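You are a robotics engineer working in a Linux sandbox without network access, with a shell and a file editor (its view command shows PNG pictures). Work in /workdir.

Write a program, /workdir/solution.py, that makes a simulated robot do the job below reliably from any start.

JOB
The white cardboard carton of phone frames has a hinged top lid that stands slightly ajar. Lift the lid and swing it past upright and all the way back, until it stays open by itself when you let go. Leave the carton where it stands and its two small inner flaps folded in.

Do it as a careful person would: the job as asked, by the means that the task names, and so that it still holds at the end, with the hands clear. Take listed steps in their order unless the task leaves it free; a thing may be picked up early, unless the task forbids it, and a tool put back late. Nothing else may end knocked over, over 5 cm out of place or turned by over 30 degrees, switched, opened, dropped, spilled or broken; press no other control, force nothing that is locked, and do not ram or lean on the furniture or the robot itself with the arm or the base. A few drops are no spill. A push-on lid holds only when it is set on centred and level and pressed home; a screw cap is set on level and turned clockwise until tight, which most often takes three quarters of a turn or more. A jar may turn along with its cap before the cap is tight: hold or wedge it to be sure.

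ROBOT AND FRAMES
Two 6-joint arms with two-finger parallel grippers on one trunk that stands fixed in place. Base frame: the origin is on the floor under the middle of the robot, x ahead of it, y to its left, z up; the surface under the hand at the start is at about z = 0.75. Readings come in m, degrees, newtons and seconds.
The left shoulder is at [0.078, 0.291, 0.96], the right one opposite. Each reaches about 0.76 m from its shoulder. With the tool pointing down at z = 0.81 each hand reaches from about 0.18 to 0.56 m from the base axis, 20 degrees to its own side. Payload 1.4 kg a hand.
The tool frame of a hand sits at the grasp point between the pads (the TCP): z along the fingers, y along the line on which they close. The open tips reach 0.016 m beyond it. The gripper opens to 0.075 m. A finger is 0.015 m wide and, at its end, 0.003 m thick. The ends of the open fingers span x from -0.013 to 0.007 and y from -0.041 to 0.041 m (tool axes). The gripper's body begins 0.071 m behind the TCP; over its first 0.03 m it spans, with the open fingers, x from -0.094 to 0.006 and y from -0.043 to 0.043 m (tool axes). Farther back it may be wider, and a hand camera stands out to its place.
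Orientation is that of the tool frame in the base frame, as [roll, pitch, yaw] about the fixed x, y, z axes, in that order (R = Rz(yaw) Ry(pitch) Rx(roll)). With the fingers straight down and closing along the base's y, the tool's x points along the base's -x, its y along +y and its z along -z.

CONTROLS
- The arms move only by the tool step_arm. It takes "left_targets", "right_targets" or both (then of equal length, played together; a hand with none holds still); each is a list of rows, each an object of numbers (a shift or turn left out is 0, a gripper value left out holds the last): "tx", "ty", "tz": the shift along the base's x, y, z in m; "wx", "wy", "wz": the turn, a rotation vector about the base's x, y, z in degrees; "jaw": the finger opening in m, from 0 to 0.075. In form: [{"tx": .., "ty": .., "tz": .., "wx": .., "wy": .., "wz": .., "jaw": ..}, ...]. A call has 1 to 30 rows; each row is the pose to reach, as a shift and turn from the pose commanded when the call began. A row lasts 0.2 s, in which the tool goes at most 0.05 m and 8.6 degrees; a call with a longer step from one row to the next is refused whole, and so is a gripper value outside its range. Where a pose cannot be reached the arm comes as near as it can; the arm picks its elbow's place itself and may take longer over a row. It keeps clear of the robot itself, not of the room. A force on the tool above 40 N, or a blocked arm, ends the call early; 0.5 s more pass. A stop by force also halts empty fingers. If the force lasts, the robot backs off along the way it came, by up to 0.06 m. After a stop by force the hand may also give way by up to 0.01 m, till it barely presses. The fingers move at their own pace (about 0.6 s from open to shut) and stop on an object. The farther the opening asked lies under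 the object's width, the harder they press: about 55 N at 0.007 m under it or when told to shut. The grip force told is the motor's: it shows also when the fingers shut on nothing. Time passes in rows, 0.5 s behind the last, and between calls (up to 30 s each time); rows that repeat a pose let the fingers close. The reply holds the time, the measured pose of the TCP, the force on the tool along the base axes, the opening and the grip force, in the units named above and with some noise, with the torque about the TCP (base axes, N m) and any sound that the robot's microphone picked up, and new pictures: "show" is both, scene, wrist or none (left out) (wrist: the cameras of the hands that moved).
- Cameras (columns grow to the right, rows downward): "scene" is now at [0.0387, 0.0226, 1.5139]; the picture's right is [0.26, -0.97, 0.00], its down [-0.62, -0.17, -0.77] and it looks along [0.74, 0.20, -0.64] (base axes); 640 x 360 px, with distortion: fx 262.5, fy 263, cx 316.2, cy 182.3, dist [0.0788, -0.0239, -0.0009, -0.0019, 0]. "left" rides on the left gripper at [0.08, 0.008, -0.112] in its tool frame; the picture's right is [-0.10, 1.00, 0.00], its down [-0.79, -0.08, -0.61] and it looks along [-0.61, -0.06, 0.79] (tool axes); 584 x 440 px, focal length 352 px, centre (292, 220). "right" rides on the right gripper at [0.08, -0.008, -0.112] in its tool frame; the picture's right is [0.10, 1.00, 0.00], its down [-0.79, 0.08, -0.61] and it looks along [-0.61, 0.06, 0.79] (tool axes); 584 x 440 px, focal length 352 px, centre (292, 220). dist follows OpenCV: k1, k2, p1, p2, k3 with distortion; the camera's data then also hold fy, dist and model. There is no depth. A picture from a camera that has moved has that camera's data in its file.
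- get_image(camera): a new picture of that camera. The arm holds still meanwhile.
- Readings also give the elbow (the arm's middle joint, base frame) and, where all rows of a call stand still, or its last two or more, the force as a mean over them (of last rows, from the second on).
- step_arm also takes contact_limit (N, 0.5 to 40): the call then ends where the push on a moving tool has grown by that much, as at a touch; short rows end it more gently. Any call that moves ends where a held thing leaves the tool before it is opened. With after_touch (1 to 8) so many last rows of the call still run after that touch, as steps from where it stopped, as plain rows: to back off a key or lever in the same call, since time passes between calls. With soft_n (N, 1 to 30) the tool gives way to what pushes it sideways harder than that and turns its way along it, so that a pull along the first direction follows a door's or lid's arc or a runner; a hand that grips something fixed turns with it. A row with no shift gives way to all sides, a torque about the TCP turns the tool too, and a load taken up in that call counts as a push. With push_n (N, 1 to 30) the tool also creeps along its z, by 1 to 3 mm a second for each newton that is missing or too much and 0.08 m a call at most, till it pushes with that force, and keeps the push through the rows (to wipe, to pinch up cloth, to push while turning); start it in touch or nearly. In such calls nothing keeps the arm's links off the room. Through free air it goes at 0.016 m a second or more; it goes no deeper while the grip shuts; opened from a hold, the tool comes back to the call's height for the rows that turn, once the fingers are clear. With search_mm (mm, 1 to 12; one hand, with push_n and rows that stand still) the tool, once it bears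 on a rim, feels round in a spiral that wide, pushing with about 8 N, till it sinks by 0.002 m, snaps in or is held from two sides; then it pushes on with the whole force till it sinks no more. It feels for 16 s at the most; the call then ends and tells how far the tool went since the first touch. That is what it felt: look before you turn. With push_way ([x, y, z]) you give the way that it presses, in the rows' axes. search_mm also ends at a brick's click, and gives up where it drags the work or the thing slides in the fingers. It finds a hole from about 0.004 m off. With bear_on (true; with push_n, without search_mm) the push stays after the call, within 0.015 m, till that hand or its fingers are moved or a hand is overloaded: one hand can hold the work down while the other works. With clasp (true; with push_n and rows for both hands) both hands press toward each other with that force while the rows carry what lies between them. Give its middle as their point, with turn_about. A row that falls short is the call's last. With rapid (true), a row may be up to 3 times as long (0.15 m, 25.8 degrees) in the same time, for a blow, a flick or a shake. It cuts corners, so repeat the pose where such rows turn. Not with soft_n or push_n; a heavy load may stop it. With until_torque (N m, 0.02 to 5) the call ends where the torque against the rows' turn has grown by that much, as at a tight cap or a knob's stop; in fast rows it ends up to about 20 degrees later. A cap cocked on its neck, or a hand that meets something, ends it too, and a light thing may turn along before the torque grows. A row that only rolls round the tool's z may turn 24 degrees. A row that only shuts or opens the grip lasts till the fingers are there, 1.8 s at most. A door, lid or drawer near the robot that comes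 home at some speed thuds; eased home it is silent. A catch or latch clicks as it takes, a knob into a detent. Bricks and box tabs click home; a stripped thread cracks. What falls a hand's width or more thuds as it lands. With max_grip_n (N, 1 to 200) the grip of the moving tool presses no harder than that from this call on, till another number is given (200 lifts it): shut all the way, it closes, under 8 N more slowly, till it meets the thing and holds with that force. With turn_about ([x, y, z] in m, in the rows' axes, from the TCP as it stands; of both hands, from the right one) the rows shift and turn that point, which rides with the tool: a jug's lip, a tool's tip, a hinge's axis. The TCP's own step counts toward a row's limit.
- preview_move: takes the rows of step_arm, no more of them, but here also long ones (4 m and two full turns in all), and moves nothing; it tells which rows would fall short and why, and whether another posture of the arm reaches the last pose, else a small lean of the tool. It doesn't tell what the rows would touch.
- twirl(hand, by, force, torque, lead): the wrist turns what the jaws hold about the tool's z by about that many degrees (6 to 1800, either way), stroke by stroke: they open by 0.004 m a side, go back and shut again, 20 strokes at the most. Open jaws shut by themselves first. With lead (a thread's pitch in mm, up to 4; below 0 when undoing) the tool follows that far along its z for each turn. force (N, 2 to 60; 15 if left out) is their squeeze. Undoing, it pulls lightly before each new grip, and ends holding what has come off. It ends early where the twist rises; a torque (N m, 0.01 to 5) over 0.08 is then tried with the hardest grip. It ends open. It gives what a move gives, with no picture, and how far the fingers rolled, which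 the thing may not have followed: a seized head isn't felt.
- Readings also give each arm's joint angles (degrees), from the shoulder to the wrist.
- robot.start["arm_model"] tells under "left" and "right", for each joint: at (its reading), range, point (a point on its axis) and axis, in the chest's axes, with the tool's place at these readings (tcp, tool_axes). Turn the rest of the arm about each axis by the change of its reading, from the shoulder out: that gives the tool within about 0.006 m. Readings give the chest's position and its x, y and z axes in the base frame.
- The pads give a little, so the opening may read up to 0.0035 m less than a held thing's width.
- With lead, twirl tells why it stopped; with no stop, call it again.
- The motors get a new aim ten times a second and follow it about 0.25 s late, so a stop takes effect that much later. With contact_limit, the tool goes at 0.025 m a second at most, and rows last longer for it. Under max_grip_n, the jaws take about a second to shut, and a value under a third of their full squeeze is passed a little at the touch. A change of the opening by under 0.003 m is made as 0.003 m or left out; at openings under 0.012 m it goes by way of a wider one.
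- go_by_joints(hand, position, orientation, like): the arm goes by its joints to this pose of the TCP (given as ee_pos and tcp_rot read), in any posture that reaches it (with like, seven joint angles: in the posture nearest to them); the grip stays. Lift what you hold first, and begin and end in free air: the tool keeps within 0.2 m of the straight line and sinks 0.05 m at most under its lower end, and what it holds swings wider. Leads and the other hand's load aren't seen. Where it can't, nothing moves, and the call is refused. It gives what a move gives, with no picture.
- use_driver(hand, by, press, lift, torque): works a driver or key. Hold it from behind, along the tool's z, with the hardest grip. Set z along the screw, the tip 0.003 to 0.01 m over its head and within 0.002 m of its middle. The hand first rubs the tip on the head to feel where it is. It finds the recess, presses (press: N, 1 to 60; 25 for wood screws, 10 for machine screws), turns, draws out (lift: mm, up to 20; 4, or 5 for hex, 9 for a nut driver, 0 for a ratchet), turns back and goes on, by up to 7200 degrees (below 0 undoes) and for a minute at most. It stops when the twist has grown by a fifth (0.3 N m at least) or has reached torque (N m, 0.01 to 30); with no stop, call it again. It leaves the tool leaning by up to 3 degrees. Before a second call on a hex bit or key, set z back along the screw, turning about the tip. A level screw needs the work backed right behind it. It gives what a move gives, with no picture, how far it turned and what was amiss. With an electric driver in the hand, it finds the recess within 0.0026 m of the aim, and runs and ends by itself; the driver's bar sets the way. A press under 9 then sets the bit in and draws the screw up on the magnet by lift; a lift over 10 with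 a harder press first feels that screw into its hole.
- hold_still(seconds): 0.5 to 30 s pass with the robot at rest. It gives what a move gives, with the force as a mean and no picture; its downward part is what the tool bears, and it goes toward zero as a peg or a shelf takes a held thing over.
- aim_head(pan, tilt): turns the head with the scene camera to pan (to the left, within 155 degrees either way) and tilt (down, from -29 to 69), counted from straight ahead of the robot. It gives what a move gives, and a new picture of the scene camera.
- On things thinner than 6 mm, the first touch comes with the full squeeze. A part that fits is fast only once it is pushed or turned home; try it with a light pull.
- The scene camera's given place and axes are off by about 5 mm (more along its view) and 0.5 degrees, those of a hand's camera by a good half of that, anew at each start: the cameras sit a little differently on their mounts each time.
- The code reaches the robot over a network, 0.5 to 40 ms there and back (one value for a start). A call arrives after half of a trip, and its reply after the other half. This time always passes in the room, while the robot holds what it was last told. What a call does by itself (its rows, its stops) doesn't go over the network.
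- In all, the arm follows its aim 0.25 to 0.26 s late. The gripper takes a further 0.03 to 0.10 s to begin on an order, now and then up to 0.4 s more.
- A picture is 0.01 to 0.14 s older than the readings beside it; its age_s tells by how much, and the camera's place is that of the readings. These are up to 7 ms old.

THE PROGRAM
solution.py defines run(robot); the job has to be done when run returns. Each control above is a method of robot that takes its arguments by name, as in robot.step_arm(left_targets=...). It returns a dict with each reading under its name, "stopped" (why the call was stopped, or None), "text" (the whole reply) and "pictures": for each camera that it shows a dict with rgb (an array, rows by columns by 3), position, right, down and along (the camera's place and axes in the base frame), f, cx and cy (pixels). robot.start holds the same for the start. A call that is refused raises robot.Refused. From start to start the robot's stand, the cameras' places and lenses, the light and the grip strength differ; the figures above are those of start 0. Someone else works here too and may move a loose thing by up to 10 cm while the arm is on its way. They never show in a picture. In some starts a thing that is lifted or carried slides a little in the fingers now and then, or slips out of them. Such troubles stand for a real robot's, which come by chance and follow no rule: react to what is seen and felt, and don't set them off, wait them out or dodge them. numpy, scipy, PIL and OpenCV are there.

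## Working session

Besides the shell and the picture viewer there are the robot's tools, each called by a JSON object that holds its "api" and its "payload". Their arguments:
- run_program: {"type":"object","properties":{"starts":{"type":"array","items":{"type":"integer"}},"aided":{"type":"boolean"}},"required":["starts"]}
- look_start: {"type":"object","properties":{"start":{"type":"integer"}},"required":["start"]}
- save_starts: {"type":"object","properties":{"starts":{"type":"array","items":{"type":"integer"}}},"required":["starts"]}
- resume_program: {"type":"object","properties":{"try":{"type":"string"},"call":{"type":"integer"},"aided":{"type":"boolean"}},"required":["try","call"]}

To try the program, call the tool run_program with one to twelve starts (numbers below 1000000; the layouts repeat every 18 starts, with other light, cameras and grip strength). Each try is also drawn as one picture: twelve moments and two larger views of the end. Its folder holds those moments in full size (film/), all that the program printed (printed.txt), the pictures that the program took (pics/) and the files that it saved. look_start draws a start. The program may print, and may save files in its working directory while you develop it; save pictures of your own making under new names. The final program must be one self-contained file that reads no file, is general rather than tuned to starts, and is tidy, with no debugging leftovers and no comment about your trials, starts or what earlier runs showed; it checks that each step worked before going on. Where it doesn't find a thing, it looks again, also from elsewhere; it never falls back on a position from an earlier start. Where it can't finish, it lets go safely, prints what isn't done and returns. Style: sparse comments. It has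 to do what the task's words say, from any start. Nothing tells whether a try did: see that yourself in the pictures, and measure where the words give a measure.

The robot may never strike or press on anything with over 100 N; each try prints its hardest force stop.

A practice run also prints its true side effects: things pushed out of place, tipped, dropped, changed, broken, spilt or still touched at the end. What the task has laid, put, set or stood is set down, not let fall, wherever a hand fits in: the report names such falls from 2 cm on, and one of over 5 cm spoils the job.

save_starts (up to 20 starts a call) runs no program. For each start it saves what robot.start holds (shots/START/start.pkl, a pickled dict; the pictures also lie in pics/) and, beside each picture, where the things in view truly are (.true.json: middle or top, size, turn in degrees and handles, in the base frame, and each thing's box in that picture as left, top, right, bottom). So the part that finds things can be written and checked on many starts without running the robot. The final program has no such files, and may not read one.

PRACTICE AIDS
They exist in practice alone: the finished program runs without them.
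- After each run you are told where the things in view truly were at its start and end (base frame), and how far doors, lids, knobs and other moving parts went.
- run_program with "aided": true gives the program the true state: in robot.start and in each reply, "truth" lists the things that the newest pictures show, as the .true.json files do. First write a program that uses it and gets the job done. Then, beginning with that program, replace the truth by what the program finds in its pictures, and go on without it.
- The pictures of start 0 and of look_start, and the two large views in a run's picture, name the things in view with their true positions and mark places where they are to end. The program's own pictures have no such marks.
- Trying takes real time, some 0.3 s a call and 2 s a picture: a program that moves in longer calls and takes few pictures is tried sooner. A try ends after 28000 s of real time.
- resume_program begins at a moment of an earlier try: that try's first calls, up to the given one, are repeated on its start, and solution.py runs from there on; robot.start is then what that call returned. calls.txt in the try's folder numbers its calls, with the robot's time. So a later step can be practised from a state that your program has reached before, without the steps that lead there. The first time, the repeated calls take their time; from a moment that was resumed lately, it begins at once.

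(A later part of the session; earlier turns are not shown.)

```bash
cd /workdir && cat vis.txt ctl.txt | grep -v 'note(' | diff - solution.py && python -m py_compile solution.py && wc -l solution.py && cat solution.py
```

```text
494 solution.py
"""Open the carton's lid: the shut left fingertips slip into the gap at its near end and sweep it round."""
from contextlib import suppress

import cv2
import numpy as np
from scipy.optimize import least_squares
from scipy.spatial.transform import Rotation

X, Y, Z = np.eye(3)
TABLE_Z = 0.75

# Carton frame: origin at the near top corner on the hinge side, x along the hinge, y across, z up.
LENGTH, WIDTH, HEIGHT = 0.16, 0.09, 0.086
FACE_MIDDLE = np.array([0.0, WIDTH / 2, -HEIGHT / 2])
HINGE = np.array([0.0, 0.0, 0.0016])
LID_WIDTH, CARD, FLAP_LENGTH = 0.089, 0.001, 0.048
AJAR, OPEN_ENOUGH, OPEN_AIM = 18.0, 194.0, 197.0

TIP = np.array([0.0, 0.0, 0.015])  # middle of the shut fingertips, tool frame
# The shut left gripper as its own camera shows it (px), and the fingers' point relative to its apex.
GRIPPER_OUTLINE = np.array([(284, 170), (247, 242), (188, 325), (186, 346), (132, 352), (112, 440),
                            (500, 440), (482, 378), (392, 378), (386, 325), (333, 242), (296, 170)])
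APEX, APEX_DEPTH = np.array([290.0, 175.0]), 0.146
POINT_OUTLINE = np.array([(-33, 62), (-15, 28), (-4, 2), (4, 2), (15, 28), (33, 62)], float)
APEX_SHIFTS = np.stack(np.meshgrid(np.arange(-28.0, 29), np.arange(-24.0, 25)), -1).reshape(-1, 2)


def turn(axis, degrees):
    return Rotation.from_rotvec(np.radians(degrees) * axis).as_matrix()


def about_hinge(along, out, angle, above=0.0):
    """Points in the carton frame, given in the axes of a lid that stands at this angle."""
    along, out, a = np.broadcast_arrays(along, out, np.radians(angle))
    cos, sin = np.cos(a), np.sin(a)
    return HINGE + np.stack([along, out * cos - above * sin, out * sin + above * cos], -1)


class Carton:
    def __init__(self, origin, axes, fit=0.0):
        self.origin, self.axes, self.fit = origin, axes, fit

    def world(self, points):
        return points @ self.axes.T + self.origin

    def local(self, points):
        return (points - self.origin) @ self.axes

    @property
    def yaw(self):
        return np.degrees(np.arctan2(self.axes[1, 0], self.axes[0, 0]))


class View:
    """A picture with its camera and its colour gradients."""

    def __init__(self, picture, blur, gain=1.0):
        self.position = np.array(picture["position"], float)
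        self.axes = Rotation.from_matrix([picture["right"], picture["down"], picture["along"]]).as_matrix()
        self.focal = np.array([picture["f"], picture.get("fy", picture["f"])], float)
        self.centre = np.array([picture["cx"], picture["cy"]], float)
        self.dist = picture.get("dist")
        lab = cv2.cvtColor(np.ascontiguousarray(picture["rgb"], np.float32) / 255, cv2.COLOR_RGB2Lab)
        self.lab = cv2.GaussianBlur(lab, (0, 0), blur)
        gx, gy = cv2.Sobel(self.lab, cv2.CV_32F, 1, 0) / 8, cv2.Sobel(self.lab, cv2.CV_32F, 0, 1) / 8
        self.gx, self.gy = gx * gain, gy * gain
        self.busy = np.sqrt((gx ** 2 + gy ** 2).sum(-1))
        self.shown = np.ones(self.busy.shape, np.float32)

    def project(self, points):
        cam = (points - self.position) @ self.axes.T
        xy = cam[..., :2] / np.maximum(cam[..., 2:], 0.01)
        if self.dist is not None:
            k1, k2, p1, p2, k3 = self.dist
            x, y = np.moveaxis(np.clip(xy, -1.7, 1.7), -1, 0)
            r2 = x * x + y * y
            radial = 1 + r2 * (k1 + r2 * (k2 + r2 * k3))
            xy = np.stack([x * radial + 2 * p1 * x * y + p2 * (r2 + 2 * x * x),
                           y * radial + 2 * p2 * x * y + p1 * (r2 + 2 * y * y)], -1)
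        return xy * self.focal + self.centre

    @staticmethod
    def sample(image, px):
        flat = px.reshape(-1, 2).astype(np.float32)
        grid = np.pad(flat, ((0, -len(flat) % 1024), (0, 0))).reshape(-1, 1024, 2)
        values = cv2.remap(image, grid, None, cv2.INTER_LINEAR).reshape((-1,) + image.shape[2:])
        return values[:len(flat)].reshape(px.shape[:-1] + image.shape[2:])

    def lines(self, points, ahead):
        """Pixels and unit normals of edge points; ahead lies a little farther along each edge."""
        px = self.project(points)
        way = self.project(ahead) - px
        way /= np.linalg.norm(way, axis=-1, keepdims=True) + 1e-9
        return px, np.stack([-way[..., 1], way[..., 0]], -1)

    def contrast(self, px, normal):
        """Colour step per pixel across an edge, less that along it."""
        gx, gy = self.sample(self.gx, px), self.sample(self.gy, px)
        nx, ny = normal[..., :1], normal[..., 1:]
        across = np.linalg.norm(gx * nx + gy * ny, axis=-1)
        along = np.linalg.norm(gy * nx - gx * ny, axis=-1)
        return np.maximum(across - 1.5 * along, 0)

    def mean(self, values, px):
        """Mean over the last axis; points that the picture doesn't show count only a little."""
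        weight = self.sample(self.shown, px)
        return 1.15 * (values * weight).sum(-1) / (weight.sum(-1) + 0.15 * values.shape[-1])

    def edge(self, points, ahead):
        """Near 1 where the points lie on edges of their own direction."""
        px, normal = self.lines(points, ahead)
        step = self.contrast(px, normal)
        return self.mean(step / (step + 1.5), px)

    def plain(self, points):
        """Near 1 where the points lie on smooth, colourless surfaces."""
        px = self.project(points)
        light, a, b = np.moveaxis(self.sample(self.lab, px), -1, 0)
        smooth = 1 / (1 + (self.sample(self.busy, px) / 2.5) ** 2)
        grey = 1 / (1 + (np.hypot(a, b) / (light + 16) / 0.2) ** 4)
        return self.mean(smooth * grey * np.clip(light / 25, 0, 1), px)

    def match(self, origins, axes, model):
        """How well a model's edges and faces agree with the picture, for many poses."""
        points, ahead, inside = (part @ axes.transpose(0, 2, 1) + origins[:, None] for part in model)
        return self.edge(points, ahead) * self.plain(inside)


def along_edges(corners, count):
    """Points on the polyline through the corners, each with a neighbour farther along."""
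    a, b = corners[:-1, None], corners[1:, None]
    share = np.linspace(0.08, 0.92, count)[:, None]
    return [(a + (b - a) * s).reshape(-1, corners.shape[1]) for s in (share, share + 0.02)]


def face_model(count):
    corners = np.array([(0, 0, 0), (0, WIDTH, 0), (0, WIDTH, -HEIGHT), (0, 0, -HEIGHT), (0, 0, 0)])
    share = np.linspace(0.13, 0.87, 4)
    return along_edges(corners, count) + [np.array([(0, a * WIDTH, -b * HEIGHT) for a in share for b in share])]


def lid_model(angle, count):
    corners = about_hinge(np.array([0, 0, 1, 1, 0]) * LENGTH, np.array([0, 1, 1, 0, 0]) * LID_WIDTH, angle, CARD)
    along, out = np.meshgrid(np.linspace(0.1, 0.9, 5) * LENGTH, np.linspace(0.15, 0.85, 4) * LID_WIDTH)
    return along_edges(corners, count) + [about_hinge(along.ravel(), out.ravel(), angle, CARD)]


def whole_model(lid, face_count, lid_count):
    return [np.vstack(pair) for pair in zip(face_model(face_count), lid_model(lid, lid_count))]


def find_on_table(view, lid):
    """The best standing pose of the carton, with its lid at about this angle, in front of the robot."""
    x, y = np.meshgrid(np.arange(0.36, 0.80, 0.005), np.arange(-0.30, 0.40, 0.004))
    spots = np.stack([x.ravel(), y.ravel(), np.full(x.size, TABLE_Z + HEIGHT)], -1)
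    probes = np.array([(0, a, b) for a in (-0.025, 0.025) for b in (-0.02, -0.05)])
    spots = spots[np.argsort(-view.plain(spots[:, None] + probes))[:6000]]
    model = whole_model(lid, 5, 7)

    def posed(poses):
        axes = Rotation.from_euler("z", poses[:, 3:], degrees=True).as_matrix()
        return poses[:, :3] - axes[:, :, 1] * WIDTH / 2, axes

    layers = [np.c_[spots, np.full(len(spots), yaw)] for yaw in range(-42, 43, 6)]
    poses, scores = np.vstack(layers), np.concatenate([view.match(*posed(p), model) for p in layers])
    rng = np.random.default_rng(0)
    for spread in (1, 0.5, 0.25):
        poses = np.repeat(poses[np.argsort(-scores)[:40]], 30, 0)
        poses += rng.normal(size=poses.shape) * [0.003, 0.002, 0, 2.5] * spread
        scores = view.match(*posed(poses), model)
    origins, axes = posed(poses)
    return Carton(origins[scores.argmax()], axes[scores.argmax()], scores.max())


def displaced(carton, changes):
    """Origins and axes after shifts and turns about the middle of the near face."""
    axes = Rotation.from_rotvec(changes[..., 3:6]).as_matrix() @ carton.axes
    return carton.world(FACE_MIDDLE) + changes[..., :3] - axes @ FACE_MIDDLE, axes


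def snap(view, guess, change, spread, model):
    """Pull a model onto the picture's edges; change holds its shift, its turn and the lid's angle."""
    for span in (8, 5, 3, 2):
        carton = Carton(*displaced(guess, change))
        px, normal = view.lines(*map(carton.world, model(change[6])[:2]))
        offsets = np.arange(-span, span + 0.1, 0.5)
        trail = px[:, None] + offsets[:, None] * normal[:, None]
        step = view.contrast(trail, normal[:, None]) * view.sample(view.shown, trail)
        pick = np.arange(len(px)), (np.sqrt(step) * np.exp(-0.5 * (offsets / span) ** 2)).argmax(1)
        weight = np.sqrt(step[pick] / (step[pick] + 1.5)) * (view.sample(view.shown, px) > 0.9)

        def misfit(d):
            off = view.project(Carton(*displaced(guess, d)).world(model(d[6])[0])) - trail[pick]
            off = (off * normal).sum(-1) * weight
            return np.r_[off / np.sqrt(1 + (off / (0.35 * span)) ** 2), (d - change * np.eye(7)[6]) / spread]

        change = least_squares(misfit, change, x_scale=spread, max_nfev=10).x
    return change


def search(soft, guess, changes, spread, model, rng):
    """The changes of pose, sharpened by chance variations, that suit a blurred picture best."""
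    scores = soft.match(*displaced(guess, changes), model)
    for share in (0.25, 0.12):
        changes = np.repeat(changes[np.argsort(-scores)[:60]], 40, 0)
        changes += rng.normal(size=changes.shape) * spread * share * [1, 1, 1, 2, 2, 2, 0]
        scores = soft.match(*displaced(guess, changes), model)
    return changes[np.argsort(-scores)]


def find_near(view, soft, guess, doubt):
    """The carton, its lid's angle and how clear that is, given a pose that is off by about doubt (m)."""
    rng = np.random.default_rng(0)
    spread = np.array([doubt] * 3 + [np.radians(4)] * 3 + [5])
    face, finds = face_model(20), []
    starts = search(soft, guess, rng.normal(size=(20000, 7)) * spread * 1.2, spread, face_model(8), rng)
    for change in starts[:24:3]:
        change = snap(view, guess, change, spread, lambda lid: face)
        change[6] = lid_angle(view, Carton(*displaced(guess, change)))
        change = snap(view, guess, change, spread, lambda lid: whole_model(lid, 20, 16))
        origins, axes = displaced(guess, change[None])
        fit, clear = (view.match(origins, axes, model)[0] for model in (face, lid_model(change[6], 16)))
        finds.append((Carton(origins[0], axes[0], fit), change[6], clear))
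    return max(finds, key=lambda find: 2 * find[0].fit + find[2])


def apex_votes(view):
    """How well each shift of the dark point of the shut fingers fits a hand's picture."""
    points, ahead = along_edges(POINT_OUTLINE, 6)
    way = (ahead - points) / np.linalg.norm(ahead - points, axis=1, keepdims=True)
    outward = np.stack([way[:, 1], -way[:, 0]], -1)
    px = APEX + APEX_SHIFTS[:, None] + points
    inner, outer = view.sample(view.lab, px - 2 * outward), view.sample(view.lab, px + 2 * outward)
    step = np.linalg.norm(outer - inner, axis=-1) * (outer[..., 0] > inner[..., 0] - 3)
    dark = 1 / (1 + (inner[..., 0] / 35) ** 6 + (np.hypot(inner[..., 1], inner[..., 2]) / 9) ** 4)
    return (dark * step / (step + 12)).mean(-1)


def lid_angle(view, carton):
    """The angle at which the lid's near edge and free edge fit the picture best."""
    angles = np.arange(5.0, 206, 0.5)[:, None, None]
    out = np.linspace(0.25, 0.96, 24) * LID_WIDTH
    slack = np.array([-0.0007, 0, 0.0007])[:, None, None] * Z
    near = view.edge(*(carton.world(about_hinge(0, r, angles, CARD) + slack) for r in (out, out + 0.002)))
    along = np.linspace(0.03, 0.5, 12) * LENGTH
    width = LID_WIDTH + np.linspace(-0.003, 0.003, 7)[:, None]
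    free = view.edge(*(carton.world(about_hinge(x, width, angles, CARD)) for x in (along, along + 0.004)))
    score = near.max(-1) + near.mean(-1) + 0.5 * free.max(-1)
    return angles.ravel()[score.argmax()]


def flaps_folded(view, carton):
    """Seen from above the near end, folded flaps are light and leave the dark middle open."""
    along = np.arange(0.015, 0.14, 0.002)
    points = along[:, None, None] * X + np.linspace(0.015, 0.06, 10)[:, None] * Y + CARD * Z
    light = np.median(view.sample(view.lab, view.project(carton.world(points)))[..., 0], axis=1)
    dark = along[light < 0.55 * np.median(light[:8])]
    return len(dark) > 0 and abs(dark[0] - FLAP_LENGTH) < 0.016 and dark[-1] > LENGTH - FLAP_LENGTH - 0.025


class Trouble(Exception):
    pass


def pointing(yaw, dip, roll):
    """Tool axes with the fingers heading along yaw and dipped; at roll 0 the camera hangs below."""
    return turn(Z, yaw) @ turn(Y, dip) @ turn(X, roll) @ turn(Y, 90)


# Places of the left fingertips, and aims of the head (pan, tilt), from which the head sees the table.
LOOKOUTS = [((0.45, 0.22, 0.96), (5, 45)), ((0.42, 0.40, 0.98), (15, 52)), ((0.42, 0.40, 0.98), (-10, 42))]
RIGHT_PARK = np.array([0.35, -0.40, 0.96])
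ENTRY_RADIUS, ENTRY_DEPTH = 0.063, 0.01


class Job:
    """The carton is kept in the frame of the hand's readings, so that their error cancels near it."""

    def __init__(self, robot):
        self.robot, self.reading = robot, robot.start
        self.carton, self.lid = None, AJAR
        self.votes = np.zeros(len(APEX_SHIFTS))

    def pose(self, hand="left"):
        axes = Rotation.from_euler("xyz", self.reading[hand + "_tcp_rot"], degrees=True).as_matrix()
        return np.array(self.reading[hand + "_ee_pos"]) + axes @ TIP, axes

    def tip(self):
        return self.carton.local(self.pose()[0])

    def move(self, goals, step, hand="left", **grip):
        """Lead the fingertips through (point, axes) goals, counted from where the hand is read."""
        tip, axes = self.pose(hand)
        poses = [(tip - axes @ TIP, axes)]
        for point, goal in goals:
            swing = Rotation.from_matrix(goal @ axes.T).as_rotvec()
            count = int(max(np.linalg.norm(point - tip) / step, np.degrees(np.linalg.norm(swing)) / 7)) + 1
            for share in np.arange(1, count + 1) / count:
                between = Rotation.from_rotvec(swing * share).as_matrix() @ axes
                poses.append((tip + (point - tip) * share - between @ TIP, between))
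            tip, axes = point, goal
        poses.append(poses[-1])
        for first in range(0, len(poses) - 1, 30):
            (start, frame), *rest = poses[first:first + 31]
            rows = [np.r_[p - start, Rotation.from_matrix(a @ frame.T).as_rotvec(degrees=True)] for p, a in rest]
            rows = [dict(zip(("tx", "ty", "tz", "wx", "wy", "wz"), row.tolist()), **grip) for row in rows]
            self.reading = self.robot.step_arm(**{hand + "_targets": rows})
            if self.reading["stopped"]:
                raise Trouble(f"the {hand} arm was stopped ({self.reading['stopped']})")
        if np.linalg.norm(self.pose(hand)[0] - tip) > 0.035:
            raise Trouble(f"the {hand} hand fell short of its goal")

    def goal(self, point, angle):
        """A pose at a point of the carton frame, with the hand turned to suit this stage of the sweep."""
        yaw, dip, roll = (np.interp(angle, (40, 170), ends) for ends in ((0, -18), (14, 35), (-80, -60)))
        return self.carton.world(np.array(point)), pointing(self.carton.yaw + yaw, dip, roll)

    def on_arc(self, angle, depth=None):
        """The sweep stays well inside the tuck flap on the lid's free edge."""
        radius = np.interp(angle, (10, 35, 120, 170), (ENTRY_RADIUS, 0.052, 0.054, 0.06))
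        if depth is None:
            depth = np.interp(angle, (10, 25, 40), (ENTRY_DEPTH, 0.013, 0.018))
        return self.goal(about_hinge(depth, radius, angle), angle)

    def park_right(self):
        self.move([(RIGHT_PARK, pointing(0, 60, 0))], 0.04, "right")

    def park_left(self, place=LOOKOUTS[0][0]):
        self.move([(np.array(place), pointing(-10, 25, -70))], 0.04, jaw=0.0)

    def withdraw(self):
        """Straight back out of the carton, then up; the arm sinks a little as it turns round."""
        tip, axes = self.pose()
        if self.carton is not None and self.tip()[2] < 0.09:
            back = tip - self.carton.axes[:, 0] * max(self.tip()[0] + 0.05, 0.01) + 0.012 * Z
            self.move([(tip + 0.008 * Z, axes), (back, axes), (back + (0.1 - self.tip()[2]) * Z, axes)], 0.015)

    def survey(self):
        for place, (pan, tilt) in LOOKOUTS:
            self.park_left(place)
            self.reading = self.robot.aim_head(pan=pan, tilt=tilt)
            view = View(self.reading["pictures"]["scene"], 0.6)
            for lid in dict.fromkeys((self.lid, AJAR, 45, 70, 115, 140, 165, OPEN_AIM)):
                found = find_on_table(view, lid)
                if found.fit > 0.42:
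                    self.carton, self.lid = found, lid
                    return
        raise Trouble("the carton is not to be seen")

    def look(self, doubt=0.007, need_lid=True):
        """Measure the carton and its lid from the left hand; the fingers' own image trues the camera."""
        picture = self.robot.get_image(camera="left")["pictures"]["left"]
        view, soft = View(picture, 1.0), View(picture, 2.5, 2.0)
        hidden = cv2.fillPoly(np.zeros(view.shown.shape, np.uint8), [GRIPPER_OUTLINE], 1)
        view.shown = soft.shown = 1 - cv2.dilate(hidden, np.ones((15, 33), np.uint8)).astype(np.float32)
        self.votes += apex_votes(view)
        shift = (APEX_SHIFTS[self.votes.argmax()] / view.focal * APEX_DEPTH) @ view.axes[:2]
        view.position = soft.position = view.position - shift
        seen, lid, clear = find_near(view, soft, self.carton, doubt)
        tip, expected = self.pose()[0], self.carton
        if seen.fit < 0.38 or abs(seen.yaw - expected.yaw) > 12:
            raise Trouble("the carton is not where it was seen")
        self.carton = Carton(tip - expected.axes @ seen.local(tip), expected.axes)
        if np.linalg.norm(self.carton.origin - expected.origin) > 3 * doubt:
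            raise Trouble("the carton has moved")
        if clear > 0.25:
            self.lid = lid
        elif need_lid:
            raise Trouble("the lid is not to be made out")
        return view, seen

    def hover(self):
        """Look from above the near end, on the lid's side first."""
        first, second = (0.04, -0.02) if self.lid < 140 else (-0.02, 0.04)
        self.move([self.goal((-0.10, first, 0.11), 170)], 0.035)
        with suppress(Trouble):
            return self.look(0.015)
        self.move([self.goal((-0.10, second, 0.11), 170)], 0.035)
        return self.look(0.015)

    def locate(self):
        if self.carton is not None:
            with suppress(Trouble):
                self.hover()
                return
        self.survey()
        self.hover()

    def creep(self, point):
        """Advance in short steps, each of which corrects the drift that joint friction causes."""
        for _ in range(20):
            tip = self.tip()
            ahead, aside = point[0] - tip[0], np.abs(point - tip)[1:]
            in_line = aside[0] < 0.005 and aside[1] < 0.003
            if ahead < 0.0015 and (in_line or tip[0] > 0):
                return
            advance = min(ahead, 0.005) if in_line or not -0.009 < tip[0] < 0.002 else 0.0
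            self.move([self.goal((tip[0] + advance, *point[1:]), 0)], 0.006)
        raise Trouble("the fingertips don't settle in line with the gap")

    def enter_gap(self):
        """Slip the fingertips under the lid, mid-way between it and the flap, and start it rising."""
        ajar = self.lid
        if ajar < 7:
            raise Trouble("the gap under the lid is too narrow for the fingertips")
        gap = about_hinge(0, ENTRY_RADIUS, min(0.46 * ajar, 14))
        self.move([self.goal(gap + (-0.085, 0, 0.06), 0), self.goal(gap + (-0.065, 0, 0.035), 0)], 0.02)
        self.look(0.01)
        self.move([self.goal(gap + (-0.05, 0, 0.012), 0), self.goal(gap + (-0.028, 0, 0.002), 0)], 0.01)
        self.creep(gap - 0.018 * X)
        self.look()
        self.creep(gap + ENTRY_DEPTH * X)
        self.look()
        if self.tip()[0] < 0.004 or abs(self.tip()[2] - gap[2]) > 0.008:
            raise Trouble("the fingertips missed the gap")
        self.move([self.on_arc(ajar + 7), self.on_arc(ajar + 27)], 0.008)
        self.look()
        if self.lid < ajar + 8:
            raise Trouble("the lid did not rise with the fingers")
        return ajar + 27

    def get_behind_lid(self):
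        angle = self.lid - 25
        self.move([self.on_arc(angle, -0.06)], 0.02)
        self.look(0.01, need_lid=False)
        self.move([self.on_arc(angle, -0.015)], 0.015)
        self.move([self.on_arc(angle)], 0.01)
        return angle

    def stand_back(self, angle):
        self.move([self.on_arc(angle - 25), self.on_arc(140, -0.05)], 0.015)
        self.look(0.01)

    def sweep(self, start):
        for first, last in ((start, 100), (max(start, 100), 135), (max(start, 135), 165)):
            if first < last:
                self.move([self.on_arc(a) for a in np.linspace(first, last, 7)[1:]], 0.012)
        self.stand_back(165)
        if self.lid < 135:
            raise Trouble("the lid did not swing over")

    def ease_down(self):
        """Bring the lid to just short of its stop, where a push would tip the carton."""
        aim = OPEN_AIM - 1
        for _ in range(3):
            if self.lid >= OPEN_ENOUGH:
                return
            above = min(self.lid - 25, 150)
            self.move([self.on_arc(above, -0.02), self.on_arc(above), self.on_arc(aim - 20)], 0.015)
            for angle in (aim - 10, aim - 4, aim, aim):
                self.move([self.on_arc(angle)], 0.005)
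            self.stand_back(aim)
            aim += np.clip(OPEN_AIM - self.lid, 0, 4)

    def attempt(self):
        """One go at the lid from whatever state it is in; tells whether it stays open untouched."""
        self.locate()
        if self.lid < 150:
            self.sweep(self.enter_gap() if self.lid < 40 else self.get_behind_lid())
        else:
            self.move([self.on_arc(140, -0.05)], 0.02)
            self.look(0.01)
        self.ease_down()
        self.withdraw()
        self.robot.hold_still(seconds=2)
        view, seen = self.hover()
        if self.lid < OPEN_ENOUGH - 5:
            raise Trouble(f"the lid rests at only {self.lid:.0f} degrees")
        return flaps_folded(view, seen)


def run(robot):
    job = Job(robot)
    outcome = "Not done: the lid is not open all the way."
    for _ in range(5):
        try:
            job.park_right()
            folded = job.attempt()
            outcome = f"The lid stays open at {job.lid:.0f} degrees."
            if not folded:
                outcome += " Not confirmed: that both inner flaps lie folded in."
            break
        except (Trouble, robot.Refused) as trouble:
            print(f"Backing off: {trouble}.")
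            try:
                job.withdraw()
            except (Trouble, robot.Refused) as trouble:
                print(f"Backing off was cut short: {trouble}.")
    try:
        job.withdraw()
        job.park_left()
    except (Trouble, robot.Refused) as trouble:
        print(f"The left hand is not parked: {trouble}.")
    print(outcome)
```

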